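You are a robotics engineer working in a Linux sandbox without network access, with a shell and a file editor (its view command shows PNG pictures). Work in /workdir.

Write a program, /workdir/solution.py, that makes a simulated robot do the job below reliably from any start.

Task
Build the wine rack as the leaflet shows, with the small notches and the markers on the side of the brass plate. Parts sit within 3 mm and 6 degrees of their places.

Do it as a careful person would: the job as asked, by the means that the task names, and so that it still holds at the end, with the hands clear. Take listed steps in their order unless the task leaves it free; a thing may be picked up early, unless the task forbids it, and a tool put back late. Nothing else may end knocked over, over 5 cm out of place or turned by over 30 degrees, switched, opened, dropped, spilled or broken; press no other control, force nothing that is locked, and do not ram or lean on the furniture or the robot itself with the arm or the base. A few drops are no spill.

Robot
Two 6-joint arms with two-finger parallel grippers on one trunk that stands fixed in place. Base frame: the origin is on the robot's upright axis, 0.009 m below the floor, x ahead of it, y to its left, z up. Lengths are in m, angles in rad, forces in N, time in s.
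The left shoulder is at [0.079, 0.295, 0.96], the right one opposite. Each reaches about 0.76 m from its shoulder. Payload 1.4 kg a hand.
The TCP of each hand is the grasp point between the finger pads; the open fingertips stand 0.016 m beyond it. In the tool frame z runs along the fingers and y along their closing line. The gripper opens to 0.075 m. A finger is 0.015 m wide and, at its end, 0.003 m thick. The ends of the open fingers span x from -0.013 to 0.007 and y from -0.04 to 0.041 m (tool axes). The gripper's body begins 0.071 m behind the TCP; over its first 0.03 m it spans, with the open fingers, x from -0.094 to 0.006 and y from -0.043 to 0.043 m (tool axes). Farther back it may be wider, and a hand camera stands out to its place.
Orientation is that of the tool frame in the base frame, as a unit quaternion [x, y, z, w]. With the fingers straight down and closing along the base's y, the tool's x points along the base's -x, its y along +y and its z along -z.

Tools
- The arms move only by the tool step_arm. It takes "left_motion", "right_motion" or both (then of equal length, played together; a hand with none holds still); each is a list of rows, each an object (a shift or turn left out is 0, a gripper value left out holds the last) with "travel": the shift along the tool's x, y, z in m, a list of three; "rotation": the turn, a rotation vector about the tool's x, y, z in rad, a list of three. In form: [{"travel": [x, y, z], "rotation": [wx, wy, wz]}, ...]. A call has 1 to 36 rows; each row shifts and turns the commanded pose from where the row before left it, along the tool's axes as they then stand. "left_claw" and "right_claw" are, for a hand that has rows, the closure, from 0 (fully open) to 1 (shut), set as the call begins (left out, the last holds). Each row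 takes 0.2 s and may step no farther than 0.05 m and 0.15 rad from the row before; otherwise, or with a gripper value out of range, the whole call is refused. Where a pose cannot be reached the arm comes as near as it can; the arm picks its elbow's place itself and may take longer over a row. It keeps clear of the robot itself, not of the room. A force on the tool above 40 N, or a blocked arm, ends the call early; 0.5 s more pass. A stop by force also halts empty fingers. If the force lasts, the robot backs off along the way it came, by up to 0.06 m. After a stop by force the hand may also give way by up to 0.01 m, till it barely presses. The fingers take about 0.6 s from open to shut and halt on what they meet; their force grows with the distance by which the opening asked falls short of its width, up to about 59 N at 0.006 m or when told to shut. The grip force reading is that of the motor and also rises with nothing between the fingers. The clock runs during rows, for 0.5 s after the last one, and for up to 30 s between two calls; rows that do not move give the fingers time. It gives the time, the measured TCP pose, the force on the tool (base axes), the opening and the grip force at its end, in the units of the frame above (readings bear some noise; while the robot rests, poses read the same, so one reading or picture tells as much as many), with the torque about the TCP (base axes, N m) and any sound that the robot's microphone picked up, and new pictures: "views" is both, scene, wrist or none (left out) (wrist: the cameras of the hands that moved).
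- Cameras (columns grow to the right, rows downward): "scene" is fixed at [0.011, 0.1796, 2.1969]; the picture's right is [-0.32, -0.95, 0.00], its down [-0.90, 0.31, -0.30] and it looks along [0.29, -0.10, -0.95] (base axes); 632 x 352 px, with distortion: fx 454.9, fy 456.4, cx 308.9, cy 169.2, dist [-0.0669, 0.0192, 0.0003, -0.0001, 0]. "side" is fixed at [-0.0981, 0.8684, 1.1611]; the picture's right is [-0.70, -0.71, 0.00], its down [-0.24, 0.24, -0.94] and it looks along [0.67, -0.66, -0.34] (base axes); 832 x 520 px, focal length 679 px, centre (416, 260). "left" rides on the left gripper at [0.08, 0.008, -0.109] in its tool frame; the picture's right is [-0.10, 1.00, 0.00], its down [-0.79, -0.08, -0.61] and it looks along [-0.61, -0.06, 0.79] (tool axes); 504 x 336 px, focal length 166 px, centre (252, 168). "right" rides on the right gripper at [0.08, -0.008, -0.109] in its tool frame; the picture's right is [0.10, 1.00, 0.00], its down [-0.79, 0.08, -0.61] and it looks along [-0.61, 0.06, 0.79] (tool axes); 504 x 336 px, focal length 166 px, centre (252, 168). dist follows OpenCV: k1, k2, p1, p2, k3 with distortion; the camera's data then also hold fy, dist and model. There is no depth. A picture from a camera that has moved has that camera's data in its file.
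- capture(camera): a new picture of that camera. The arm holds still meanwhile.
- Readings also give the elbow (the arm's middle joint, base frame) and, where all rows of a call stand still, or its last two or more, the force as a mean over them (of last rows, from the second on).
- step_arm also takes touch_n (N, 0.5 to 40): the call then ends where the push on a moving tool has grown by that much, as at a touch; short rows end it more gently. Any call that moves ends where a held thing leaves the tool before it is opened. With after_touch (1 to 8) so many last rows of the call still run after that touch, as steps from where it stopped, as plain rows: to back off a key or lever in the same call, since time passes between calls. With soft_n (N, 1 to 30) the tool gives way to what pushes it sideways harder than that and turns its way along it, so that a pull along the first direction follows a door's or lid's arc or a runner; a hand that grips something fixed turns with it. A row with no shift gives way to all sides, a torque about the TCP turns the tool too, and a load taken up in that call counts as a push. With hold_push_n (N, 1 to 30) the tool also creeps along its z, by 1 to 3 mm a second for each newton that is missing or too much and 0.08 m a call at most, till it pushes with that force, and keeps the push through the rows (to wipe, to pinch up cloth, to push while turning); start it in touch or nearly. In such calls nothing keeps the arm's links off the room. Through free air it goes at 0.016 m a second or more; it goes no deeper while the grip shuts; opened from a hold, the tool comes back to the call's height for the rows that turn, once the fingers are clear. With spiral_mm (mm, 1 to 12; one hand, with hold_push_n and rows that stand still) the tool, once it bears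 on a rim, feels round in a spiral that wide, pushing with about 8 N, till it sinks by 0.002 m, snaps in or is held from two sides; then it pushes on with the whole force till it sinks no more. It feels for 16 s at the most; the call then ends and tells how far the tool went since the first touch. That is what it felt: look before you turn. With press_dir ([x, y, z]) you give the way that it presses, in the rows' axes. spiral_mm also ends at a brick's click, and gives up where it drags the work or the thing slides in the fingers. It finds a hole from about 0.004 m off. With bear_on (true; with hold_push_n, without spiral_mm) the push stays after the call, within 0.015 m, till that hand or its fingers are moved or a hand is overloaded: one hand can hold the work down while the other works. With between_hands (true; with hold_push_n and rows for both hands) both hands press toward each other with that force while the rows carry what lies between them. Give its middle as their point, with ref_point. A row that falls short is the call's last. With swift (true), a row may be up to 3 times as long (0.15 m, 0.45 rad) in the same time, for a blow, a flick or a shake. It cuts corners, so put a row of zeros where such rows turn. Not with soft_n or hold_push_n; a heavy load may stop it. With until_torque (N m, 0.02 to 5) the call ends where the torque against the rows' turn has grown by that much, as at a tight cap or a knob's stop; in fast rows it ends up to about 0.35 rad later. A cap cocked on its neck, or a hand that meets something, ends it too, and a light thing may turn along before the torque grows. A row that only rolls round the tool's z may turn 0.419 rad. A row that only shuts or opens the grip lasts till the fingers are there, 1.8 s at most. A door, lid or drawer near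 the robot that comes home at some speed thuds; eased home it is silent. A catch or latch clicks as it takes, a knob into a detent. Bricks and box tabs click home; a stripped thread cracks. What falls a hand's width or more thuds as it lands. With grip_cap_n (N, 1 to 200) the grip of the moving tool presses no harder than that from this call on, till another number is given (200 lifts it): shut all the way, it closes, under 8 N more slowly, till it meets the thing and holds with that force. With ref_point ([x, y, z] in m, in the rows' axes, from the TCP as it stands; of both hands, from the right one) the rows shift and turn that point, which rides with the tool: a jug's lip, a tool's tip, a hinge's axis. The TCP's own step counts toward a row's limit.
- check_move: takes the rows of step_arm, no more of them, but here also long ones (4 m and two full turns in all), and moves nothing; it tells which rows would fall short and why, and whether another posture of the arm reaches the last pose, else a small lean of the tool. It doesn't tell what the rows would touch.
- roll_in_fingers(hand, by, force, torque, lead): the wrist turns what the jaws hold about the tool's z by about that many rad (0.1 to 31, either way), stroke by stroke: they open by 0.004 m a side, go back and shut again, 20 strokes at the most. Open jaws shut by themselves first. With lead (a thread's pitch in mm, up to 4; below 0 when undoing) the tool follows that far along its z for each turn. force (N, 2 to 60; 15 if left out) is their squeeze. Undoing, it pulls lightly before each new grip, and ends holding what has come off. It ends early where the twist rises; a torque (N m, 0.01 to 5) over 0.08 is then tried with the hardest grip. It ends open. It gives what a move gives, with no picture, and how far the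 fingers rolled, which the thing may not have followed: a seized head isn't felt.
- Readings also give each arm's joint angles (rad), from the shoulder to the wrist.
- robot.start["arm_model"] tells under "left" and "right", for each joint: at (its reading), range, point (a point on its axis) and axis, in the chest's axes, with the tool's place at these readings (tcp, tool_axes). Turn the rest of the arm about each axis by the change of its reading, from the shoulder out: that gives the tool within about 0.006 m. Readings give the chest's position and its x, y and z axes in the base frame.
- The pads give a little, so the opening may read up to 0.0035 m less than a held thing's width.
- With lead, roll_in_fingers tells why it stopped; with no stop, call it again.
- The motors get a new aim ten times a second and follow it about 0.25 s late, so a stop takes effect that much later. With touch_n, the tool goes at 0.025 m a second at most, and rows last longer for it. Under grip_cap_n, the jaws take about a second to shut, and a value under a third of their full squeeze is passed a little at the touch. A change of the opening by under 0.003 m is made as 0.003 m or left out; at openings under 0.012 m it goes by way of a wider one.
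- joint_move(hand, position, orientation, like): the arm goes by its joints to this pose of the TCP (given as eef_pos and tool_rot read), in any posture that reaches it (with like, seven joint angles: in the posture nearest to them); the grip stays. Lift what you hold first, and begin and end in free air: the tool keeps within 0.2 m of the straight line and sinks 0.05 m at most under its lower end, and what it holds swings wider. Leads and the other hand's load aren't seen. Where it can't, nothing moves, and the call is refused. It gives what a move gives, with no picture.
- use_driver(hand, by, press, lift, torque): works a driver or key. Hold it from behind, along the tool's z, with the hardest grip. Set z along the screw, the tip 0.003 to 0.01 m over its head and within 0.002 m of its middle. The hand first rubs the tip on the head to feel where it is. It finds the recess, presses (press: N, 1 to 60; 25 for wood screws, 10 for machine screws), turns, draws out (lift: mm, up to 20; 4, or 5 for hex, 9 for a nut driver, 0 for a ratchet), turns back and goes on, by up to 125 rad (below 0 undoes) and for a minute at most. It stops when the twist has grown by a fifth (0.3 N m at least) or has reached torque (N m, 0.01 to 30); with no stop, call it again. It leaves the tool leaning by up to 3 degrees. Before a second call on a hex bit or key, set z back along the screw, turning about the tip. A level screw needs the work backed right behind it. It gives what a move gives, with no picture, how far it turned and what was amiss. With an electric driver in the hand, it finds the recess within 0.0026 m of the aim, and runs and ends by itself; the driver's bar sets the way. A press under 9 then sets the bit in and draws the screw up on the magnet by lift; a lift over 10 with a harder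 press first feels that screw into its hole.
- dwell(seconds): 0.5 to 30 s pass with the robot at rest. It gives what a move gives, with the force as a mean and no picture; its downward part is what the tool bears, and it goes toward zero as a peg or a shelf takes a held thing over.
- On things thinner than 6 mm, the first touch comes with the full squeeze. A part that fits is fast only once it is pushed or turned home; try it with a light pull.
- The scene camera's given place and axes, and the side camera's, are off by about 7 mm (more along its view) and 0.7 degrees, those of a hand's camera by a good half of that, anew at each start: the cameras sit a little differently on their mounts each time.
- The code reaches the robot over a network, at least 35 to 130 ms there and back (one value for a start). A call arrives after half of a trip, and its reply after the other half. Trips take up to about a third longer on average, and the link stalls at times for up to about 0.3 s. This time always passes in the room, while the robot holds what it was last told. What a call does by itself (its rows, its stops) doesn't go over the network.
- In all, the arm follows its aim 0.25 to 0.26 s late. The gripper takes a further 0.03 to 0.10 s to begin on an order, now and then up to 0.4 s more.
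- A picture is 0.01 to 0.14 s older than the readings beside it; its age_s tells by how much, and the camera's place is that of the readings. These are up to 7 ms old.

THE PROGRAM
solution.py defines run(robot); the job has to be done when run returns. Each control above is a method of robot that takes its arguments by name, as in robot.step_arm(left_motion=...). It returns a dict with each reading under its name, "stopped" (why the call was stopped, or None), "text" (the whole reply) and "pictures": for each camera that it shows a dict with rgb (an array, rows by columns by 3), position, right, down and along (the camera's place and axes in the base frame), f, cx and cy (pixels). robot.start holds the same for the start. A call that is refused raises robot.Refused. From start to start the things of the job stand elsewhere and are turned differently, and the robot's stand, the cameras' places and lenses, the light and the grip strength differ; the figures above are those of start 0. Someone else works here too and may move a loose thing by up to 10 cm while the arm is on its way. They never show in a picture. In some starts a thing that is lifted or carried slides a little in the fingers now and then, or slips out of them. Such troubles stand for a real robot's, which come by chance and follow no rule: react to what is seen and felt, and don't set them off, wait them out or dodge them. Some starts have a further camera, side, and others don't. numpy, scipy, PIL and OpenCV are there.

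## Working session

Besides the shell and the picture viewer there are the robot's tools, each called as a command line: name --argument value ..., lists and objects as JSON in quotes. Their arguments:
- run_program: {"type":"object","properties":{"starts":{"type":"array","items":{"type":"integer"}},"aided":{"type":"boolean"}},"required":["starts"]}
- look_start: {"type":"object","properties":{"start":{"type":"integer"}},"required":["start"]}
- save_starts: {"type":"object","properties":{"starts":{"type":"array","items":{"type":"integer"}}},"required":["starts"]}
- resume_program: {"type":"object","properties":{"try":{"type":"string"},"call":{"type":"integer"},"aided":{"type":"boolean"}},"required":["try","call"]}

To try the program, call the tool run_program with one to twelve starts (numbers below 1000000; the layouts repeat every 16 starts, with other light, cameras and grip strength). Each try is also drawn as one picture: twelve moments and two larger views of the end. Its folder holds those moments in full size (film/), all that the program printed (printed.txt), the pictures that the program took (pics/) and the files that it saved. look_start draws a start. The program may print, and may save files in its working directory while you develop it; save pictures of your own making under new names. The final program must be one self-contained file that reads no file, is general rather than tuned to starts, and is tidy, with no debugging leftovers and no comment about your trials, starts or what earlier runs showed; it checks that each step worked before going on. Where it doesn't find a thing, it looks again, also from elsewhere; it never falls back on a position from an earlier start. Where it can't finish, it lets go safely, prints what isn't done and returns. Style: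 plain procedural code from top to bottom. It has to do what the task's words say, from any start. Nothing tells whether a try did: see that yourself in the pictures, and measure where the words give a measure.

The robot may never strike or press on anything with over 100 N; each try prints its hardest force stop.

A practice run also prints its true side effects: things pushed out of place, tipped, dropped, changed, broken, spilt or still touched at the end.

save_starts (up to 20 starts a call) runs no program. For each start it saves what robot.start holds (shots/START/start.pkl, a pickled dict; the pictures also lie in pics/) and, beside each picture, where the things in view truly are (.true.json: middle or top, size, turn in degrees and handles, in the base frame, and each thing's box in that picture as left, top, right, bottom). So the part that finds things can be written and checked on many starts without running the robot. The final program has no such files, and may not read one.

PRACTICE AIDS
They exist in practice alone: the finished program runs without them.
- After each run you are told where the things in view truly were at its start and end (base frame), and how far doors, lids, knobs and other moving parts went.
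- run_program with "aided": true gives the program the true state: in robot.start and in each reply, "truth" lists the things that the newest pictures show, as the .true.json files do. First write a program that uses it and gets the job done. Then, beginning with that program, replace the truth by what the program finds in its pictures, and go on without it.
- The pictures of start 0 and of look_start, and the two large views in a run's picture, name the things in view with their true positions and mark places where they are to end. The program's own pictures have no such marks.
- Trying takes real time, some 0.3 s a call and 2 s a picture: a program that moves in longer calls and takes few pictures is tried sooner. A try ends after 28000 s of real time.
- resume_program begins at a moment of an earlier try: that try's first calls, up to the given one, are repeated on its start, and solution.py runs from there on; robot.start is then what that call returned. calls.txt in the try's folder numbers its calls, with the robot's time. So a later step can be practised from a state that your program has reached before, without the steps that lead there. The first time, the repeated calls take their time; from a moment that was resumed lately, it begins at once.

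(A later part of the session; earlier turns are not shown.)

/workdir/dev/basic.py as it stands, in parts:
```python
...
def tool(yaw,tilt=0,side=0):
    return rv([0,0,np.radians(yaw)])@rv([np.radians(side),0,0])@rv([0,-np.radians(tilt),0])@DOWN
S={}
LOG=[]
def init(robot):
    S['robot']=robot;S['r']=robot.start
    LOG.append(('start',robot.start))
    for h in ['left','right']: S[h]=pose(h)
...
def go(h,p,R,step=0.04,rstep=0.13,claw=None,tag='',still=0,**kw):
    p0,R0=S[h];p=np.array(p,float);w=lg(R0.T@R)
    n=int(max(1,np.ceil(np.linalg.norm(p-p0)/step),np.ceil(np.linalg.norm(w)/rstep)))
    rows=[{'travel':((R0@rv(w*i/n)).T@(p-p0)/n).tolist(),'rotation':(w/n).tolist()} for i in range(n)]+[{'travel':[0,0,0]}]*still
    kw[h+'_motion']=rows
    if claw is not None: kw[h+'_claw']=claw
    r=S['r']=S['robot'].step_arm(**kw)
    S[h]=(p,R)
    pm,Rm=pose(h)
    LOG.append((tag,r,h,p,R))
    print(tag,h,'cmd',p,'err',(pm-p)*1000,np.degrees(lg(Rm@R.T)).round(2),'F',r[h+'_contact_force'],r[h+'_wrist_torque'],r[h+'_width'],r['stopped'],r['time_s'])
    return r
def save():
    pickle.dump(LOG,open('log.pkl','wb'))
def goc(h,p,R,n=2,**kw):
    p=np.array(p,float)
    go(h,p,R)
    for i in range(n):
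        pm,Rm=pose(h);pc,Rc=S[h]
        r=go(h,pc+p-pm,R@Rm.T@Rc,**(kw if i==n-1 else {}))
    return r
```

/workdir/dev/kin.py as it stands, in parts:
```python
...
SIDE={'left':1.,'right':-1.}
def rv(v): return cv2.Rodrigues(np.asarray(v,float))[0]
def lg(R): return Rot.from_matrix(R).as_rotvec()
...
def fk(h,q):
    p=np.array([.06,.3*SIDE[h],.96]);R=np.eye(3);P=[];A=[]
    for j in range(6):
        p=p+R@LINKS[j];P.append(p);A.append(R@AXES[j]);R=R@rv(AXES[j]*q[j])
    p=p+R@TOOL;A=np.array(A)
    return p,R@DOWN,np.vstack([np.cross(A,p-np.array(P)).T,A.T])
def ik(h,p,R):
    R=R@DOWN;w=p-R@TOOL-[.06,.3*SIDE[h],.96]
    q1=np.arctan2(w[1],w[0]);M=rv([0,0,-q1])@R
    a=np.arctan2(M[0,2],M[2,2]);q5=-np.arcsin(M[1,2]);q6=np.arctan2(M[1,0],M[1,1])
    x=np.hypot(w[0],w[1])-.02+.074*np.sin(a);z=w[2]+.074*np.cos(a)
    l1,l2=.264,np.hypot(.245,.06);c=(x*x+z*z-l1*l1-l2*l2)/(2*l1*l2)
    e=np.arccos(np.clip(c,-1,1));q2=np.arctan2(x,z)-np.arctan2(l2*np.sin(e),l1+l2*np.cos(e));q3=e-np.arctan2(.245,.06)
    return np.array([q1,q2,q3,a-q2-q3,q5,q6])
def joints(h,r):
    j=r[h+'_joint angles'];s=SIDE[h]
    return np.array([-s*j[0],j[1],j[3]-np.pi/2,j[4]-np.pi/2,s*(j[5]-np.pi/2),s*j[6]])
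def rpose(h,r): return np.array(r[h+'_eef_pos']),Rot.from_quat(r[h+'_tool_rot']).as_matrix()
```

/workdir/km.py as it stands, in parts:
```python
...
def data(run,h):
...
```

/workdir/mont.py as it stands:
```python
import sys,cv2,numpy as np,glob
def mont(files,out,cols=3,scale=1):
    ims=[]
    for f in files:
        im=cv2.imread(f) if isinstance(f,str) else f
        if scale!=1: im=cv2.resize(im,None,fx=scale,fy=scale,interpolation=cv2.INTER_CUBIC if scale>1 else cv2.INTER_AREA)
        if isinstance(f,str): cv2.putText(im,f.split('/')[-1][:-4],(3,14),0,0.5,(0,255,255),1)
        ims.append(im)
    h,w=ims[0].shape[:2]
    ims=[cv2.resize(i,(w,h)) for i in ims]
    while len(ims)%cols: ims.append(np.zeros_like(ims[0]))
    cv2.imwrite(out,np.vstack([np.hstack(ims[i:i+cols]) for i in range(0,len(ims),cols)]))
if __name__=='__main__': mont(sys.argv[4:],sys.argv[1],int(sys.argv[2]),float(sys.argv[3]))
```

```bash
cd /workdir; cat > km2.py <<'E'
from km import *
W=np.array([1]*3+[.2]*3)
sd=dict(off=[.04]*6,mount=[.005]*3+[.007]*3,grav=[.003,.003,.01,.01],base=[.015,.005,.005,.015,.015,.01],fric=[.003]*6,sgn=[.005]*2,scale=[.01]*6)
for ks in [['off','mount','base'],['off','mount','grav','base'],['off','mount','grav','base','fric'],['off','mount','grav','base','fric','sgn','scale'],['off','mount','grav','base','fric','sgn']]:
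  RR=[];XX=[]
  for run in [0,5,12,15]:
    for h in SIDE:
        D=data(run,h)
        A=np.vstack([np.hstack([d[1][k] for k in ks])*W[:,None] for d in D]);y=np.hstack([d[0]*W for d in D]);w=np.ones(len(y))
        for i in range(8):
            x=np.linalg.solve(A.T*w@A+np.diag((.0004/np.hstack([sd[k] for k in ks]))**2),A.T*w@y);r=(y-A@x).reshape(-1,6);w=np.repeat(1/(1+(r**2).sum(1)/.002**2),6)
        RR.append(r);XX.append(x)
  print(ks,(1.48*np.median(abs(np.vstack(RR)/W),0)*[1e3,1e3,1e3,57,57,57]).round(2))
i=0
for k in ks:
    print(k);print((np.array(XX)[:,i:i+len(sd[k])]*1000).round(1).T);i+=len(sd[k])
E
python3 km2.py
```

```text
['off', 'mount', 'base'] [0.52 0.82 0.61 0.18 0.15 0.2 ]
['off', 'mount', 'grav', 'base'] [0.52 0.76 0.45 0.11 0.13 0.18]
['off', 'mount', 'grav', 'base', 'fric'] [0.46 0.46 0.33 0.07 0.09 0.09]
['off', 'mount', 'grav', 'base', 'fric', 'sgn', 'scale'] [0.39 0.43 0.35 0.06 0.08 0.08]
['off', 'mount', 'grav', 'base', 'fric', 'sgn'] [0.45 0.45 0.35 0.07 0.09 0.09]
off
[[ -1.7  -5.    3.6 -13.3  16.7   2.    7.    5.2]
 [ -0.4   9.8  -2.4   9.   -0.5  -5.1  15.   10.7]
 [ -3.5   2.9   7.1  12.2   1.7   1.7   5.4   3.4]
 [-71.6 -18.5  95.9  13.7 -65.7 -31.3 -33.2  30.2]
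 [ -3.4  23.5 -15.5  39.8 -48.9  -3.8 -12.5 -29.1]
 [ 15.4  10.8 -36.5 -37.8  72.6  29.7  12.3 -22.2]]
mount
[[  5.4   1.3   0.5   0.9  -4.2  -4.5  -2.8   3.8]
 [ -4.5   0.4  -0.9   3.9  -1.5  -1.3   2.7  -2.5]
 [ -4.4  -2.8   2.2  -0.7   3.4   2.9   1.9  -5.1]
 [  3.8 -11.3   2.   -4.7   1.9  -2.   -0.9  -4.5]
 [ -1.2   1.7   4.8   0.9  -5.    2.6   4.8  -1.7]
 [  0.8  -0.5   1.2   0.2  -1.9  -0.4  -1.    1.1]]
grav
[[ 0.6  0.8  0.8  0.6  1.   1.2  0.7  0.5]
 [ 0.8  0.6  0.  -0.2 -0.2 -0.2 -0.5 -0.4]
 [ 4.8 10.7 10.9  6.1  7.1  9.   8.7  7.4]
 [ 5.5 -1.5  8.9 -1.2  3.4  3.9  4.7  2. ]]
base
[[-16.3  -0.4  24.2   7.4 -14.2  -6.5  -5.4   8.6]
 [  1.   -1.5  -1.   -4.1   3.6   1.    0.5   2.1]
 [  2.    1.3  -3.8  -2.3   1.2  -0.5  -0.4  -3.4]
 [  7.9  -1.    8.3  -3.4   6.1   3.8   0.6  -1.3]
 [ -7.  -21.3  -9.2 -21.7 -11.9 -12.7 -24.  -19.5]
 [ -0.1  -0.3   0.2  -0.8   1.    0.1   0.4   0.3]]
fric
[[-3.1 -1.3 -3.1 -3.2 -2.9 -3.  -3.6 -2.7]
 [-1.  -1.7 -1.9 -1.8 -1.2 -0.7 -1.  -1.7]
 [-1.2 -0.7 -0.6 -0.7 -1.3 -1.4 -0.5 -1. ]
 [-1.1 -0.  -1.3 -1.1 -1.7 -3.2 -0.3 -1.5]
 [-2.2 -1.6 -1.7 -1.6 -1.9 -2.9 -2.  -1.6]
 [-1.5 -2.  -1.  -1.5 -1.6 -1.1 -0.6 -1.6]]
sgn
[[ 1.8  0.6 -3.   1.6  0.2  1.4  1.5  1.7]
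 [ 2.2  1.9  1.3  2.1  2.6  2.4  1.7  1.8]]
```

```bash
cd /workdir
(cat dev/kin.py dev/basic.py; cat <<'E'
LO=np.array([-2.5,-1.5,-1.5,-3.08,-1.5,-2.03]);HI=np.array([2.5,2,1.45,-.06,1.5,2.03])
def c(p,R):
    q=ik('left',np.array(p)-[-.016,.001,.002],R)-np.array([0,0,0,-.072,-.003,.015]);return fk('left',q)[:2]
def show(robot,h):
    cam=robot.start['pictures']['side'];rng=np.random.default_rng(0);best=None
    for i in range(30000):
        p=cam['position']+rng.uniform(.25,.6)*(cam['along']+cam['right']*rng.uniform(-.3,.3)+cam['down']*rng.uniform(-.25,.2));R=tool(rng.uniform(60,180),rng.uniform(60,130))@rv([0,0,rng.choice([-1.57,1.57])]);q=ik(h,p,R)
        if (q<LO).any() or (q>HI).any() or np.linalg.norm(fk(h,q)[0]-p)>1e-4 or p[2]<1.05: continue
        v=cam['position']-p;s=R[:,2]@v/(v@v)
        if best is None or s>best[0]: best=s,q
    q0=ik(h,*S[h])
    for t in(.25,.5,.75,1): go(h,*fk(h,q0+t*(best[1]-q0))[:2])
    robot.capture(camera='side')
    for t in(.75,.5,.25,0): go(h,*fk(h,q0+t*(best[1]-q0))[:2])
def run(robot):
    init(robot);h='left'
    for y in(45,135,-45):
        go(h,*c([.22,.55,.95],tool(y)),still=3);LOG.append(('side',robot.capture(camera='side'),S['r']))
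    for p,y,t in[([.301,.462,.792],30,0),([.462,.429,.778],24,10),([.33,.141,.772],-107,0)]:
        R=tool(y,t);p=np.array(p)
        goc(h,*c(p+[0,0,.08],R),claw=.25,views='wrist');goc(h,*c(p+[0,0,.012],R));goc(h,*c(p,R),views='wrist');P=S[h]
        go(h,*P,claw=1,still=4,views='wrist');go(h,P[0]+[0,0,.2],P[1],views='wrist',still=2);show(robot,h)
        goc(h,*c(p+[0,0,.02],R));go(h,*P,step=.005);go(h,*P,claw=.3,still=4);go(h,P[0]+[0,0,.13],P[1],views='wrist')
    h='right';go(h,[.45,-.15,.9],tool(20,20));q=ik(h,*S[h])
    for d in [50,0,0,0]+[3]*8+[-3]*22+[0,0]+[45,0,0,1,1,1,1,1,1]:
        q=q+d*.001*np.array([1,1,-1,1,1,1]);go(h,*fk(h,q)[:2],tag='small')
    save()
E
) | sed 's/^    print(tag,h/    0 and print(tag,h/' > solution.py
```

```text
(no output)
```

run_program --starts '[0]' --aided true

```text
start 0: the program ran to its end; ended at 161 s after 130 calls; force stops 0; side effects: none; picture: runs/007_start0/film.png
truly, at the start (base frame, m): wine rack base middle [0.563, 0.139, 0.767], turned -81.0 degrees; bottle rail middle [0.493, 0.308, 0.776], turned 9.0 degrees; neck rail middle [0.577, -0.042, 0.776], turned 6.0 degrees; red wine marker middle [0.33, 0.141, 0.763], turned -107.0 degrees; rack post middle [0.374, 0.216, 0.785], turned -124.0 degrees; rack post middle [0.275, 0.529, 0.785], turned 115.0 degrees; rack post middle [0.344, 0.552, 0.785], turned -137.0 degrees; rack post middle [0.301, 0.462, 0.785], turned 34.0 degrees; bottle rail middle [0.443, 0.347, 0.776], turned 10.0 degrees; neck rail middle [0.584, -0.105, 0.776], turned 4.0 degrees; green wine marker middle [0.401, 0.146, 0.763], turned -153.0 degrees; rack post middle [0.375, -0.069, 0.785], turned -14.0 degrees; rack post middle [0.522, -0.278,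 0.785], turned -45.0 degrees; rack post middle [0.382, -0.213, 0.785], turned 139.0 degrees; rack post middle [0.692, -0.237, 0.785], turned -66.0 degrees; bottle rail middle [0.462, 0.429, 0.776], turned 24.0 degrees
truly, at the end (base frame, m): wine rack base middle [0.563, 0.139, 0.767], turned -81.0 degrees; bottle rail middle [0.493, 0.308, 0.776], turned 9.0 degrees; neck rail middle [0.577, -0.042, 0.776], turned 6.0 degrees; red wine marker middle [0.33, 0.144, 0.763], turned -106.0 degrees; rack post middle [0.374, 0.216, 0.785], turned -124.0 degrees; rack post middle [0.275, 0.529, 0.785], turned 115.0 degrees; rack post middle [0.344, 0.552, 0.785], turned -137.0 degrees; rack post middle [0.3, 0.462, 0.785], turned 35.0 degrees; bottle rail middle [0.443, 0.347, 0.776], turned 10.0 degrees; neck rail middle [0.584, -0.105, 0.776], turned 4.0 degrees; green wine marker middle [0.401, 0.146, 0.763], turned -153.0 degrees; rack post middle [0.375, -0.069, 0.785], turned -14.0 degrees; rack post middle [0.522, -0.278, 0.785], turned -45.0 degrees; rack post middle [0.382, -0.213, 0.785], turned 139.0 degrees; rack post middle [0.692, -0.237, 0.785], turned -66.0 degrees; bottle rail middle [0.466, 0.428, 0.776], turned 24.0 degrees
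```

```bash
cd /workdir; cat > a2.py <<'E'
import sys,pickle;sys.path.insert(0,'dev')
from kin import *
L=pickle.load(open('runs/007_start0/log.pkl','rb'));q0=None
for l in L:
    if l[0]!='small':continue
    tag,r,h,p,R=l;q=ik(h,*rpose(h,r));qc=ik(h,p,R)
    if q0 is None:q0=q
    print(((qc-q)*1000*[1,1,-1,1,1,1]).round(0),((q-q0)*1000*[1,1,-1,1,1,1]).round(0));q0=q
E
python3 a2.py; python3 mont.py v/a.png 2 1 $(ls runs/007_start0/pics/*side.png | tail -6)
```

```text
[ 5. 12. 12. 17.  9. 16.] [ 0.  0. -0.  0.  0.  0.]
[ 5. 12.  6.  8.  5. 13.] [-0.  0.  6.  9.  3.  4.]
[ 5. 12.  6.  8.  5. 12.] [-0.  0.  1.  0.  0.  0.]
[ 5. 12.  6.  8.  5. 12.] [ 0.  0. -0.  0.  0.  0.]
[ 7. 11.  6.  7.  6.  7.] [1. 3. 3. 4. 2. 9.]
[ 6. 13.  5.  6. 10. 12.] [ 4.  2.  4.  4. -1. -2.]
[ 8. 17. 11. 12.  6. 10.] [ 1. -1. -3. -3.  7.  5.]
[ 7. 18. 11. 12.  7. 12.] [4. 1. 2. 3. 2. 1.]
[ 8. 13.  6.  6.  8. 10.] [ 1.  9.  8. 10.  2.  4.]
[ 5. 17. 11.  9. 12. 13.] [ 7. -2. -2. -1. -1. -0.]
[ 8. 21. 14. 11.  6. 11.] [-1. -0.  0.  1.  9.  6.]
[ 6. 19. 15. 11.  8. 13.] [5. 5. 2. 3. 0. 1.]
[ 3. 16. 12.  8.  5.  7.] [-0. -0. -1. -0.  0.  3.]
[ 1. 11.  6.  2.  2.  6.] [-0.  2.  3.  3.  0. -2.]
[ 0.  9.  3. -1. -2.  1.] [-2. -1. -0.  1.  1.  2.]
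[-0.  8.  4. -1. -5. -1.] [-3. -2. -3. -3. -0. -1.]
[-4.  4. -0. -5. -6. -4.] [ 0.  0.  1.  1. -2. -0.]
[-5.  2. -2. -6. -8. -4.] [-2. -1. -1. -2. -0. -2.]
[ -4.  -1.  -6.  -9. -10.  -8.] [-4.  0.  1.  1. -1.  0.]
[ -3.  -4.  -7.  -9. -13. -10.] [-3. -1. -2. -3.  0. -1.]
[ -5.  -8. -13. -15. -14. -10.] [-1.  1.  3.  2. -2. -3.]
[ -6. -10. -11. -11.  -8. -10.] [-2. -1. -5. -6. -9. -3.]
[ -5. -11. -11. -11.  -9. -12.] [-4. -1. -3. -3. -2. -1.]
[ -6. -15.  -4.  -6.  -8. -11.] [ -2.   1. -10.  -8.  -4.  -4.]
[ -4. -18.  -7.  -9.  -9. -10.] [-5.  0. -0. -0. -2. -3.]
[ -7. -20.  -8. -10.  -9.  -8.] [-0. -2. -2. -2. -3. -6.]
[ -7. -25. -15. -16.  -4.  -8.] [-3.  2.  4.  4. -8. -3.]
[ -6. -23.  -9. -13.  -7. -10.] [-5. -5. -9. -6.  0. -1.]
[ -3. -26. -13. -16.  -8. -10.] [-6. -0.  1. -0. -2. -2.]
[ -3. -24. -12. -14. -12. -10.] [-3. -5. -4. -5.  1. -3.]
[ -3. -27. -15. -17. -14. -13.] [-4.  0.  0.  0. -1. -0.]
[ -6. -30. -18. -19. -10. -10.] [ 0. -0. -1. -1. -7. -5.]
[ -2. -29. -19. -18. -12. -11.] [-7. -4. -1. -3. -0. -3.]
[ -4. -27. -15. -14. -10. -11.] [-0. -5. -7. -8. -6. -3.]
[ -4. -27. -15. -12.  -9.  -9.] [ 0. -1. -0. -1. -1. -2.]
[ -4. -27. -15. -12.  -9.  -9.] [ 0.  0. -0.  0.  0.  0.]
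[ 4. 18. 30. 23.  7. 13.] [36.  0.  0. 10. 29. 23.]
[ 3. 15. 22. 12. 11. 12.] [ 2.  3.  8. 10. -3.  1.]
[ 3. 15. 22. 12. 11. 12.] [ 0.  0. -0.  0.  0.  0.]
[ 4. 17. 20. 11. 10. 13.] [-0. -0.  3.  3.  2. -0.]
[ 5. 18. 21. 11. 11. 14.] [ 0. -0.  1.  1.  0.  0.]
[ 6. 19. 21. 11. 12. 15.] [ 0.  0.  1.  1. -0. -0.]
[ 6. 20. 18. 13.  9. 10.] [ 1. -1.  3. -0.  4.  7.]
[ 4. 16.  7.  5. 12. 12.] [ 3.  5. 12.  9. -2. -1.]
[ 6. 17.  8.  3.  6. 13.] [-1.  0.  0.  3.  7. -0.]
```

View /workdir/v/a.png

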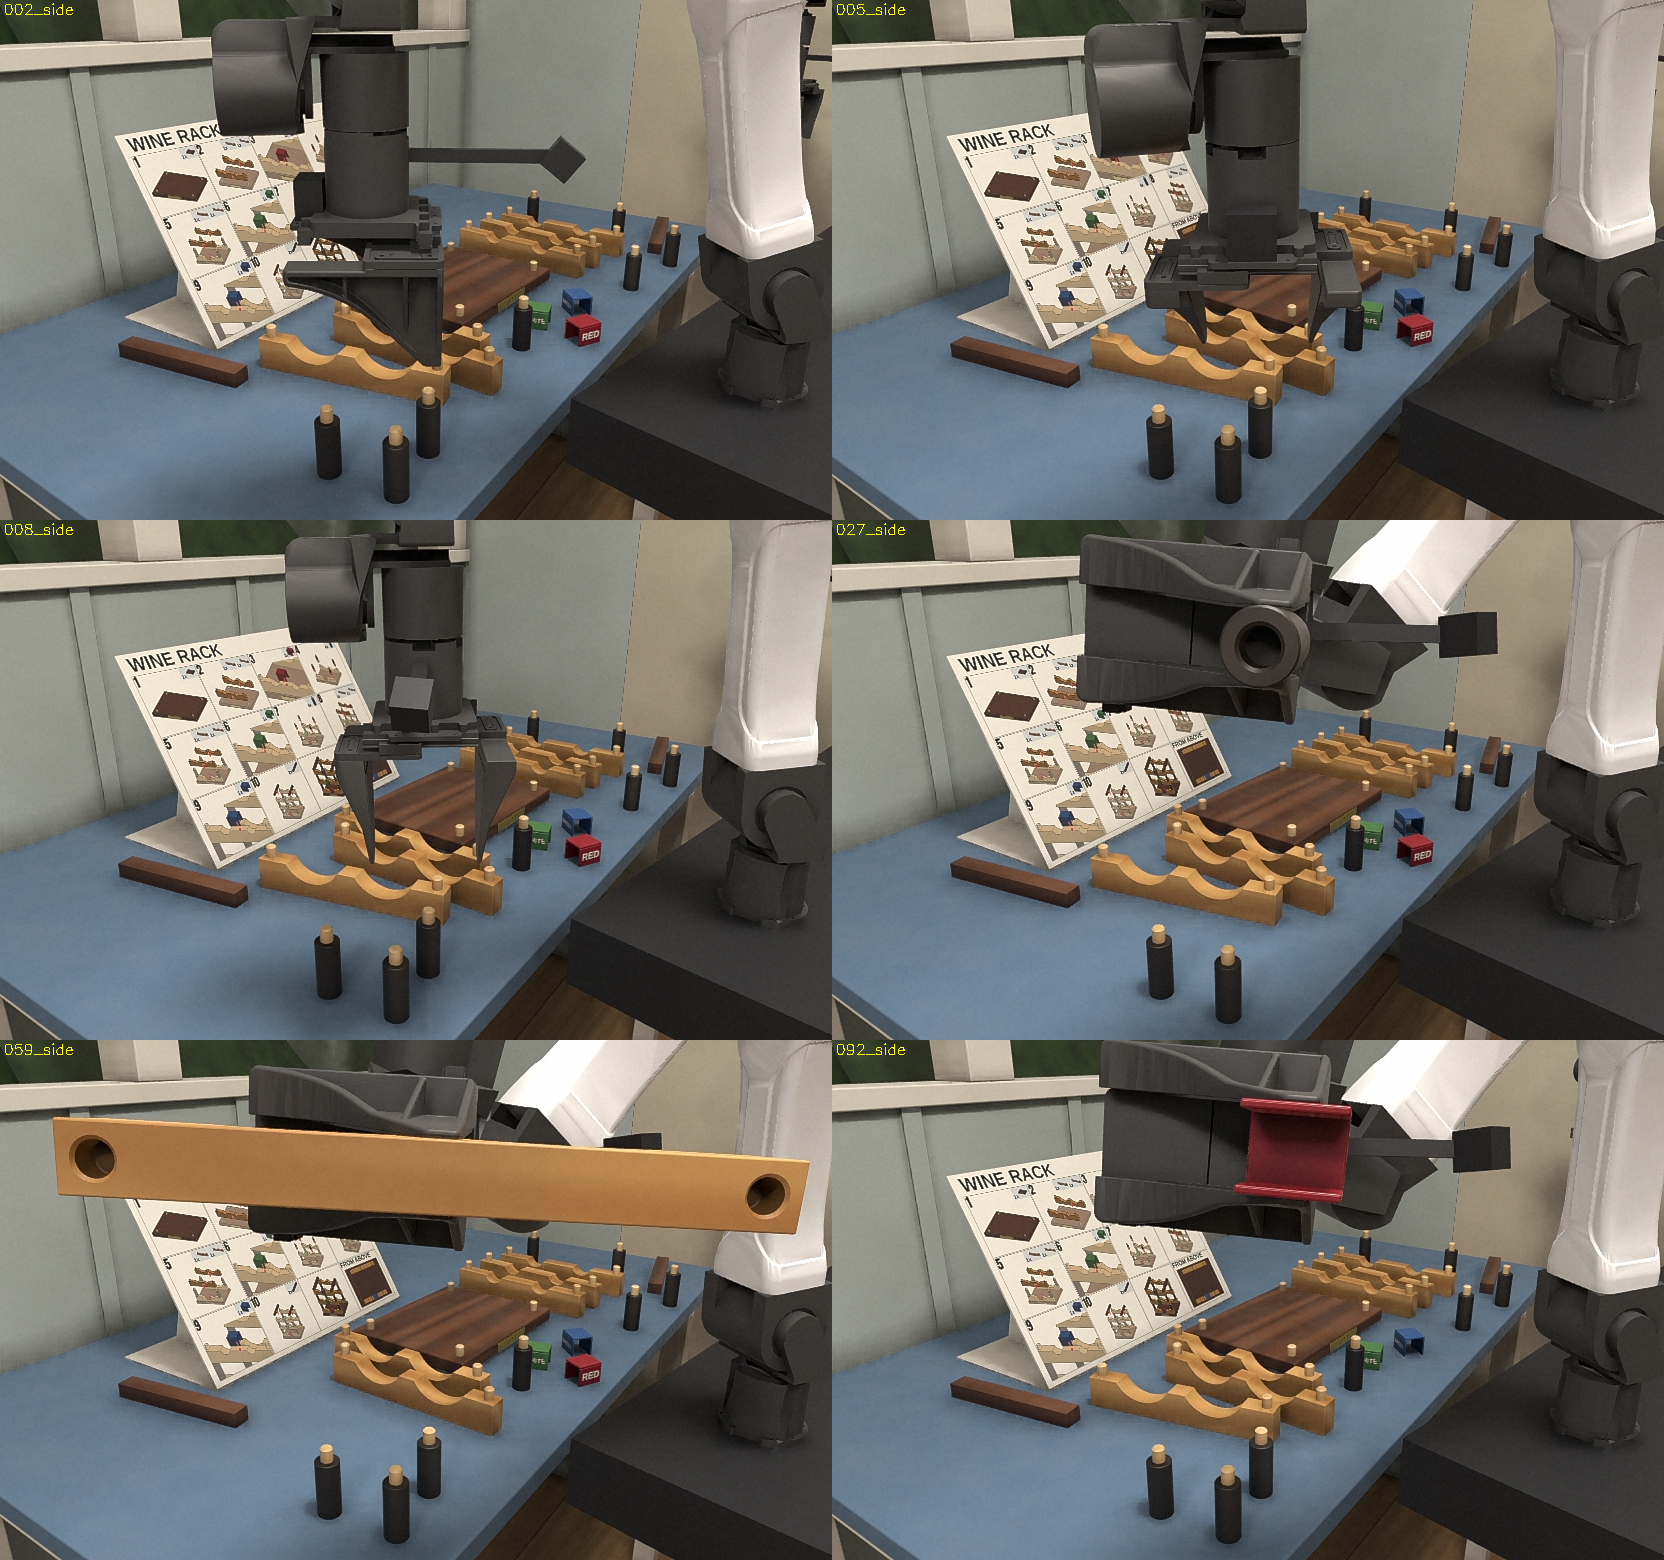

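```bash
cd /workdir; cat >> dev/kin.py <<'E'
def fused(h,r):
    q=joints(h,r);p,R,J=fk(h,q);pm,Rm=rpose(h,r)
    u=np.array([np.cos(q[0]),np.sin(q[0]),0]);rr=.02+.264*np.sin(q[1]);e=np.array([.06,.3*SIDE[h],.96+.264*np.cos(q[1])])+rr*u
    Je=np.zeros((3,6));Je[:,0]=np.cross([0,0,1],u)*rr;Je[:,1]=.264*(np.cos(q[1])*u-[0,0,np.sin(q[1])])
    A=np.vstack([np.eye(6)/.6e-3,J[:3]/.15e-3,J[3:]/1e-3,Je/.2e-3]);b=np.r_[np.zeros(6),(pm-p)/.15e-3,lg(Rm@R.T)/1e-3,(r[h+'_elbow']-e)/.2e-3]
    x=np.linalg.lstsq(A,b,rcond=None)[0];fused.res=b-A@x
    return q+x
E
(cat dev/kin.py dev/basic.py; cat <<'E'
def path(h,Q):
    p0,R0=S[h];rows=[]
    for q in Q:
        p,R,_=fk(h,q);rows.append({'travel':(R0.T@(p-p0)).tolist(),'rotation':lg(R0.T@R).tolist()});p0,R0=p,R
    S[h]=p0,R0;S['r']=S['robot'].step_arm(**{h+'_motion':rows});return fused(h,S['r'])
def run(robot):
    init(robot);rng=np.random.default_rng(0);B=np.array([5,22,17,13,11,12])*1e-3
    h='right';go(h,[.45,-.15,.9],tool(20,20),still=2);q0=ik(h,*S[h])
    for name,amps,sg in [('none',[0,0,0],1),('fast1.8',[a*(-1)**i for i,a in enumerate(np.linspace(1.8,.8,12))],1),('fast2.5',[a*(-1)**i for i,a in enumerate(np.linspace(2.5,.8,16))],1),('fast2.5-',[a*(-1)**i for i,a in enumerate(np.linspace(2.5,.8,16))],np.array([1,1,-1,1,1,1])),
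        ('fast1.3',[a*(-1)**i for i,a in enumerate(np.linspace(1.3,.8,8))],1),
        ('slow',np.repeat([a*(-1)**i for i,a in enumerate(np.linspace(1.5,.7,10))],2),1)]:
        E=[];t0=S['r']['time_s'];Rr=[]
        for k in range(12):
            q=q0+rng.normal(0,.012,6);E.append(path(h,[q]+[q+a*B*sg for a in amps]+[q])-q);Rr.append(fused.res)
        E=np.array(E)*1000;print(name,E.mean(0).round(1),E.std(0).round(1),(E@fk(h,q0)[2].T).std(0).round(1),round((S['r']['time_s']-t0)/12,1))
    print(np.std(Rr,0).round(1))
    for a in (1,1.3,1.6,2,2.5):
        u=path(h,[q0+a*B*(-1)**i for i in range(7)]+[q0]);v=path(h,[q0+a*B*(-1)**i for i in range(8)]+[q0]);print(a,((u-v)*500).round(1))
E
) | sed 's/^    print(tag,h/    0 and print(tag,h/' > solution.py; sed -i 's/q=ik(h,\*rpose(h,r));qc/q=fused(h,r);qc/' a2.py; python3 a2.py | sed -n '4,12p;20,32p'
```

```text
[ 4. 11.  6.  7.  7. 12.] [ 0.  0. -0.  0.  0.  0.]
[ 6. 10.  4.  5.  7.  7.] [1. 5. 5. 5. 2. 8.]
[ 5. 13.  6.  8. 10. 11.] [ 4.  0.  0.  0.  0. -1.]
[ 8. 16. 10. 11.  6. 10.] [ 0.  0. -0. -0.  7.  4.]
[ 7. 19. 12. 13.  7. 11.] [ 4. -0.  0.  1.  2.  2.]
[ 9. 13.  5.  5.  8. 10.] [ 2.  9. 10. 11.  2.  5.]
[ 5. 16.  9.  8. 11. 13.] [ 6. -0. -0.  0. -0. -1.]
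[ 8. 19. 13. 11.  5. 11.] [-0. -1. -1. -0.  9.  5.]
[ 6. 19. 14. 10.  7. 12.] [5. 4. 1. 3. 1. 2.]
[ -3.  -4.  -8. -10. -14. -11.] [-3. -0. -0. -2.  0. -0.]
[ -6.  -7. -11. -13. -13.  -9.] [-0. -0.  0. -0. -4. -5.]
[ -6. -10. -11. -11.  -8.  -9.] [-3. -0. -3. -5. -8. -3.]
[ -5. -13. -13. -12.  -9. -12.] [-4. -0. -1. -2. -2. -0.]
[ -5. -15.  -5.  -7. -10. -11.] [ -3.  -0. -11.  -8.  -2.  -4.]
[ -4. -18.  -7.  -9. -10. -11.] [-4. -0. -1. -1. -3. -3.]
[ -7. -21. -10. -12.  -9.  -8.] [ 0. -0. -0. -0. -4. -5.]
[ -7. -25. -14. -15.  -5.  -8.] [-3.  1.  1.  0. -7. -4.]
[ -6. -23.  -8. -13.  -6.  -9.] [-4. -5. -8. -5. -1. -2.]
[ -3. -25. -11. -13.  -9. -11.] [-6. -1. -0. -2. -0. -1.]
[ -3. -23. -12. -14. -12. -11.] [-3. -5. -2. -3. -0. -2.]
[ -3. -27. -15. -17. -14. -11.] [-4.  0. -0. -0. -1. -3.]
[ -6. -30. -18. -20. -10. -11.] [ 0. -0.  0. -0. -7. -4.]
```

run_program --starts '[1,2]'

```text
start 1: the program crashed; ended at 23 s after 14 calls; force stops 0; side effects: none; picture: runs/008_start1/film.png
truly, at the start (base frame, m): wine rack base middle [0.582, 0.066, 0.751], turned -76.0 degrees; bottle rail middle [0.471, 0.229, 0.76], turned -166.0 degrees; neck rail middle [0.582, -0.142, 0.76], turned 5.0 degrees; red wine marker middle [0.397, -0.179, 0.748], turned 97.0 degrees; rack post middle [0.256, 0.404, 0.769], turned 91.0 degrees; rack post middle [0.322, 0.427, 0.769], turned 180.0 degrees; rack post middle [0.445, 0.01, 0.769], turned -123.0 degrees; rack post middle [0.4, -0.037, 0.769], turned 161.0 degrees; bottle rail middle [0.51, 0.3, 0.76], turned 3.0 degrees; neck rail middle [0.584, -0.22, 0.76], turned 10.0 degrees; green wine marker middle [0.34, -0.038, 0.748], turned 44.0 degrees; rack post middle [0.443, -0.086, 0.769], turned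 60.0 degrees; rack post middle [0.418, -0.393, 0.769], turned 137.0 degrees; rack post middle [0.519, -0.362, 0.769], turned 175.0 degrees; rack post middle [0.38, -0.245, 0.769], turned 37.0 degrees; bottle rail middle [0.493, 0.359, 0.76], turned 9.0 degrees
truly, at the end (base frame, m): wine rack base middle [0.582, 0.066, 0.751], turned -76.0 degrees; bottle rail middle [0.471, 0.229, 0.76], turned -166.0 degrees; neck rail middle [0.582, -0.142, 0.76], turned 5.0 degrees; red wine marker middle [0.397, -0.179, 0.748], turned 97.0 degrees; rack post middle [0.256, 0.404, 0.769], turned 91.0 degrees; rack post middle [0.322, 0.427, 0.769], turned 180.0 degrees; rack post middle [0.445, 0.01, 0.769], turned -123.0 degrees; rack post middle [0.4, -0.037, 0.769], turned 161.0 degrees; bottle rail middle [0.51, 0.3, 0.76], turned 3.0 degrees; neck rail middle [0.584, -0.22, 0.76], turned 10.0 degrees; green wine marker middle [0.34, -0.038, 0.748], turned 44.0 degrees; rack post middle [0.443, -0.086, 0.769], turned 60.0 degrees; rack post middle [0.418, -0.393, 0.769], turned 137.0 degrees; rack post middle [0.519, -0.362, 0.769], turned 175.0 degrees; rack post middle [0.38, -0.245, 0.769], turned 37.0 degrees; bottle rail middle [0.493, 0.359, 0.76], turned 9.0 degrees
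none [ -0.6 -11.3   2.3   1.2   1.8  -0.9] [ 4.   8.3 10.5 10.1  7.1  5.4] [ 4.   2.8  3.   8.7 13.8  8.1] 1.6
Traceback (most recent call last):
  File "solution.py", line 87, in run
    q=q0+rng.normal(0,.012,6);E.append(path(h,[q]+[q+a*B*sg for a in amps]+[q])-q);Rr.append(fused.res)
                                       ~~~~^^^^^^^^^^^^^^^^^^^^^^^^^^^^^^^^^^^^
  File "solution.py", line 78, in path
    S[h]=p0,R0;S['r']=S['robot'].step_arm(**{h+'_motion':rows});return fused(h,S['r'])
                      ~~~~~~~~~~~~~~~~~~~^^^^^^^^^^^^^^^^^^^^^^
Refused: row 3 steps farther than a row can; nothing moved

start 2: the program crashed; ended at 21 s after 14 calls; force stops 0; side effects: none; picture: runs/008_start2/film.png
truly, at the start (base frame, m): wine rack base middle [0.583, 0.103, 0.754], turned -89.0 degrees; bottle rail middle [0.585, 0.306, 0.763], turned -2.0 degrees; neck rail middle [0.667, -0.116, 0.763], turned -2.0 degrees; red wine marker middle [0.378, 0.177, 0.751], turned 90.0 degrees; rack post middle [0.399, 0.097, 0.772], turned -96.0 degrees; rack post middle [0.448, 0.555, 0.772], turned -73.0 degrees; rack post middle [0.367, 0.46, 0.772], turned 20.0 degrees; rack post middle [0.44, 0.166, 0.772], turned -175.0 degrees; bottle rail middle [0.47, 0.364, 0.763], turned 3.0 degrees; neck rail middle [0.594, -0.17, 0.763], turned -1.0 degrees; green wine marker middle [0.417, 0.283, 0.751], turned 72.0 degrees; rack post middle [0.432, -0.073, 0.772], turned 123.0 degrees; rack post middle [0.663, -0.393, 0.772], turned 56.0 degrees; rack post middle [0.378, -0.36, 0.772], turned 173.0 degrees; rack post middle [0.428, -0.144, 0.772], turned -109.0 degrees; bottle rail middle [0.616, 0.421, 0.763], turned 4.0 degrees
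truly, at the end (base frame, m): wine rack base middle [0.583, 0.103, 0.754], turned -89.0 degrees; bottle rail middle [0.585, 0.306, 0.763], turned -2.0 degrees; neck rail middle [0.667, -0.116, 0.763], turned -2.0 degrees; red wine marker middle [0.378, 0.177, 0.751], turned 90.0 degrees; rack post middle [0.399, 0.097, 0.772], turned -96.0 degrees; rack post middle [0.448, 0.555, 0.772], turned -73.0 degrees; rack post middle [0.367, 0.46, 0.772], turned 20.0 degrees; rack post middle [0.44, 0.166, 0.772], turned -175.0 degrees; bottle rail middle [0.47, 0.364, 0.763], turned 3.0 degrees; neck rail middle [0.594, -0.17, 0.763], turned -1.0 degrees; green wine marker middle [0.417, 0.283, 0.751], turned 72.0 degrees; rack post middle [0.432, -0.073, 0.772], turned 123.0 degrees; rack post middle [0.663, -0.393, 0.772], turned 56.0 degrees; rack post middle [0.378, -0.36, 0.772], turned 173.0 degrees; rack post middle [0.428, -0.144, 0.772], turned -109.0 degrees; bottle rail middle [0.616, 0.421, 0.763], turned 4.0 degrees
none [ -0.5 -16.5   0.6   4.9  -3.5  -5.1] [ 5.3  9.7  8.4 10.1  4.8  6.3] [ 2.9  3.   3.4  7.5 11.3  9.6] 1.6
Traceback (most recent call last):
  File "solution.py", line 87, in run
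    q=q0+rng.normal(0,.012,6);E.append(path(h,[q]+[q+a*B*sg for a in amps]+[q])-q);Rr.append(fused.res)
                                       ~~~~^^^^^^^^^^^^^^^^^^^^^^^^^^^^^^^^^^^^
  File "solution.py", line 78, in path
    S[h]=p0,R0;S['r']=S['robot'].step_arm(**{h+'_motion':rows});return fused(h,S['r'])
                      ~~~~~~~~~~~~~~~~~~~^^^^^^^^^^^^^^^^^^^^^^
Refused: row 3 steps farther than a row can; nothing moved
```

```bash
cd /workdir; python3 - <<'E'
s=open('solution.py').read()
s=s.replace("B=np.array([5,22,17,13,11,12])*1e-3","B=np.array([5,22,-17,13,11,12])*1e-3").replace("np.array([1,1,-1,1,1,1])","np.array([1,1,1,-1,1,1])").replace("step_arm(**{h+'_motion':rows})","step_arm(**{h+'_motion':rows})")
open('solution.py','w').write(s)
E
```

```text
(no output)
```

run_program --starts '[1,2]' --aided true

```text
start 1: the program ran to its end; ended at 282 s after 83 calls; force stops 0; side effects: none; picture: runs/009_start1/film.png
truly, at the start (base frame, m): wine rack base middle [0.582, 0.066, 0.751], turned -76.0 degrees; bottle rail middle [0.471, 0.229, 0.76], turned -166.0 degrees; neck rail middle [0.582, -0.142, 0.76], turned 5.0 degrees; red wine marker middle [0.397, -0.179, 0.748], turned 97.0 degrees; rack post middle [0.256, 0.404, 0.769], turned 91.0 degrees; rack post middle [0.322, 0.427, 0.769], turned 180.0 degrees; rack post middle [0.445, 0.01, 0.769], turned -123.0 degrees; rack post middle [0.4, -0.037, 0.769], turned 161.0 degrees; bottle rail middle [0.51, 0.3, 0.76], turned 3.0 degrees; neck rail middle [0.584, -0.22, 0.76], turned 10.0 degrees; green wine marker middle [0.34, -0.038, 0.748], turned 44.0 degrees; rack post middle [0.443, -0.086, 0.769], turned 60.0 degrees; rack post middle [0.418,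 -0.393, 0.769], turned 137.0 degrees; rack post middle [0.519, -0.362, 0.769], turned 175.0 degrees; rack post middle [0.38, -0.245, 0.769], turned 37.0 degrees; bottle rail middle [0.493, 0.359, 0.76], turned 9.0 degrees
truly, at the end (base frame, m): wine rack base middle [0.582, 0.066, 0.751], turned -76.0 degrees; bottle rail middle [0.471, 0.229, 0.76], turned -166.0 degrees; neck rail middle [0.582, -0.142, 0.76], turned 5.0 degrees; red wine marker middle [0.397, -0.179, 0.748], turned 97.0 degrees; rack post middle [0.256, 0.404, 0.769], turned 91.0 degrees; rack post middle [0.322, 0.427, 0.769], turned 180.0 degrees; rack post middle [0.445, 0.01, 0.769], turned -123.0 degrees; rack post middle [0.4, -0.037, 0.769], turned 161.0 degrees; bottle rail middle [0.51, 0.3, 0.76], turned 3.0 degrees; neck rail middle [0.584, -0.22, 0.76], turned 10.0 degrees; green wine marker middle [0.34, -0.038, 0.748], turned 44.0 degrees; rack post middle [0.443, -0.086, 0.769], turned 60.0 degrees; rack post middle [0.418, -0.393, 0.769], turned 137.0 degrees; rack post middle [0.519, -0.362, 0.769], turned 175.0 degrees; rack post middle [0.38, -0.245, 0.769], turned 37.0 degrees; bottle rail middle [0.493, 0.359, 0.76], turned 9.0 degrees
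none [ -0.6 -11.3   2.3   1.2   1.8  -0.9] [ 4.   8.3 10.5 10.1  7.1  5.4] [ 4.   2.8  3.   8.7 13.8  8.1] 1.6
fast1.8 [ 2.3  7.4  0.5 -0.9 -1.6 -2.3] [3.3 3.8 3.2 5.3 2.  1.4] [1.4 1.6 2.  2.8 7.6 3.3] 3.4
fast2.5 [ 3.9  7.8  3.4 -1.3 -2.3 -3.6] [1.2 3.4 4.2 4.2 1.  1.1] [0.8 0.7 0.9 1.5 2.6 1.8] 4.3
fast2.5- [ 3.9  5.3  2.8 -2.8 -2.6 -3.3] [1.3 3.5 3.2 2.1 1.7 1.6] [0.9 0.6 1.5 1.7 3.8 2.1] 4.2
fast1.3 [ 3.5  2.8 -3.   3.  -4.1 -2.4] [2.4 7.4 3.6 6.8 3.4 2.5] [1.5 1.4 2.8 5.2 8.1 3.2] 2.6
slow [ 3.8  5.5 -2.5  2.7 -4.7 -4.5] [1.5 1.6 2.5 2.3 1.5 2.3] [0.6 0.6 0.8 1.6 2.3 1.8] 5.1
[0.6 0.6 0.8 0.6 0.4 0.4 0.6 0.5 0.5 0.5 0.7 0.7 1.3 1.1 1. ]
1 [-0.6 -0.   2.6 -0.8  0.5 -0.3]
1.3 [-0.  -0.   0.1  0.   1.6  0.2]
1.6 [ 0.4 -0.1 -0.3 -0.2 -0.1  2.5]
2 [-0.2  1.7 -2.9  1.4  0.6  2.4]
2.5 [ 1.1  8.4 -9.7  3.5  2.4  3.5]

start 2: the program ran to its end; ended at 278 s after 83 calls; force stops 0; side effects: none; picture: runs/009_start2/film.png
truly, at the start (base frame, m): wine rack base middle [0.583, 0.103, 0.754], turned -89.0 degrees; bottle rail middle [0.585, 0.306, 0.763], turned -2.0 degrees; neck rail middle [0.667, -0.116, 0.763], turned -2.0 degrees; red wine marker middle [0.378, 0.177, 0.751], turned 90.0 degrees; rack post middle [0.399, 0.097, 0.772], turned -96.0 degrees; rack post middle [0.448, 0.555, 0.772], turned -73.0 degrees; rack post middle [0.367, 0.46, 0.772], turned 20.0 degrees; rack post middle [0.44, 0.166, 0.772], turned -175.0 degrees; bottle rail middle [0.47, 0.364, 0.763], turned 3.0 degrees; neck rail middle [0.594, -0.17, 0.763], turned -1.0 degrees; green wine marker middle [0.417, 0.283, 0.751], turned 72.0 degrees; rack post middle [0.432, -0.073, 0.772], turned 123.0 degrees; rack post middle [0.663, -0.393, 0.772],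 turned 56.0 degrees; rack post middle [0.378, -0.36, 0.772], turned 173.0 degrees; rack post middle [0.428, -0.144, 0.772], turned -109.0 degrees; bottle rail middle [0.616, 0.421, 0.763], turned 4.0 degrees
truly, at the end (base frame, m): wine rack base middle [0.583, 0.103, 0.754], turned -89.0 degrees; bottle rail middle [0.585, 0.306, 0.763], turned -2.0 degrees; neck rail middle [0.667, -0.116, 0.763], turned -2.0 degrees; red wine marker middle [0.378, 0.177, 0.751], turned 90.0 degrees; rack post middle [0.399, 0.097, 0.772], turned -96.0 degrees; rack post middle [0.448, 0.555, 0.772], turned -73.0 degrees; rack post middle [0.367, 0.46, 0.772], turned 20.0 degrees; rack post middle [0.44, 0.166, 0.772], turned -175.0 degrees; bottle rail middle [0.47, 0.364, 0.763], turned 3.0 degrees; neck rail middle [0.594, -0.17, 0.763], turned -1.0 degrees; green wine marker middle [0.417, 0.283, 0.751], turned 72.0 degrees; rack post middle [0.432, -0.073, 0.772], turned 123.0 degrees; rack post middle [0.663, -0.393, 0.772], turned 56.0 degrees; rack post middle [0.378, -0.36, 0.772], turned 173.0 degrees; rack post middle [0.428, -0.144, 0.772], turned -109.0 degrees; bottle rail middle [0.616, 0.421, 0.763], turned 4.0 degrees
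none [ -0.5 -16.5   0.6   4.9  -3.5  -5.1] [ 5.3  9.7  8.4 10.1  4.8  6.3] [ 2.9  3.   3.4  7.5 11.3  9.6] 1.6
fast1.8 [ 0.8  8.4 -0.1  2.7 -0.3 -0.2] [3.  4.  4.4 2.6 2.3 1.5] [1.4 1.4 2.1 2.4 6.  3. ] 3.4
fast2.5 [ 4.5  8.2  1.5  1.8 -3.  -3. ] [2.6 3.1 4.8 3.7 1.  1.5] [0.7 1.1 1.5 1.6 2.4 2.1] 4.2
fast2.5- [ 2.6  6.2  0.3  1.5 -2.8 -1.7] [1.6 4.7 5.4 3.  1.5 1.8] [1.1 0.7 1.7 2.3 4.1 1.8] 4.2
fast1.3 [ 1.5  4.9 -5.5  6.9 -3.5 -3.4] [2.8 7.  3.9 4.3 3.7 3. ] [1.4 1.6 3.  4.6 7.6 3.6] 2.6
slow [ 3.3  7.1 -4.3  5.8 -4.3 -3.4] [2.  2.6 2.7 2.5 1.1 1.5] [0.8 0.6 1.  1.3 1.9 2. ] 5.0
[0.7 0.6 0.6 0.6 0.4 0.6 0.4 0.5 0.5 0.5 0.7 1.  1.2 1.3 1.1]
1 [-1.1  0.1  1.2 -0.8  2.1  0.2]
1.3 [-0.5  0.4  1.  -0.7  0.2  0.5]
1.6 [ 0.2  0.5 -0.2 -0.1  0.1  0.6]
2 [-0.1  1.4 -3.7  2.6  2.4  0.6]
2.5 [-0.2  5.7 -5.9  1.9  2.5  1.6]
```

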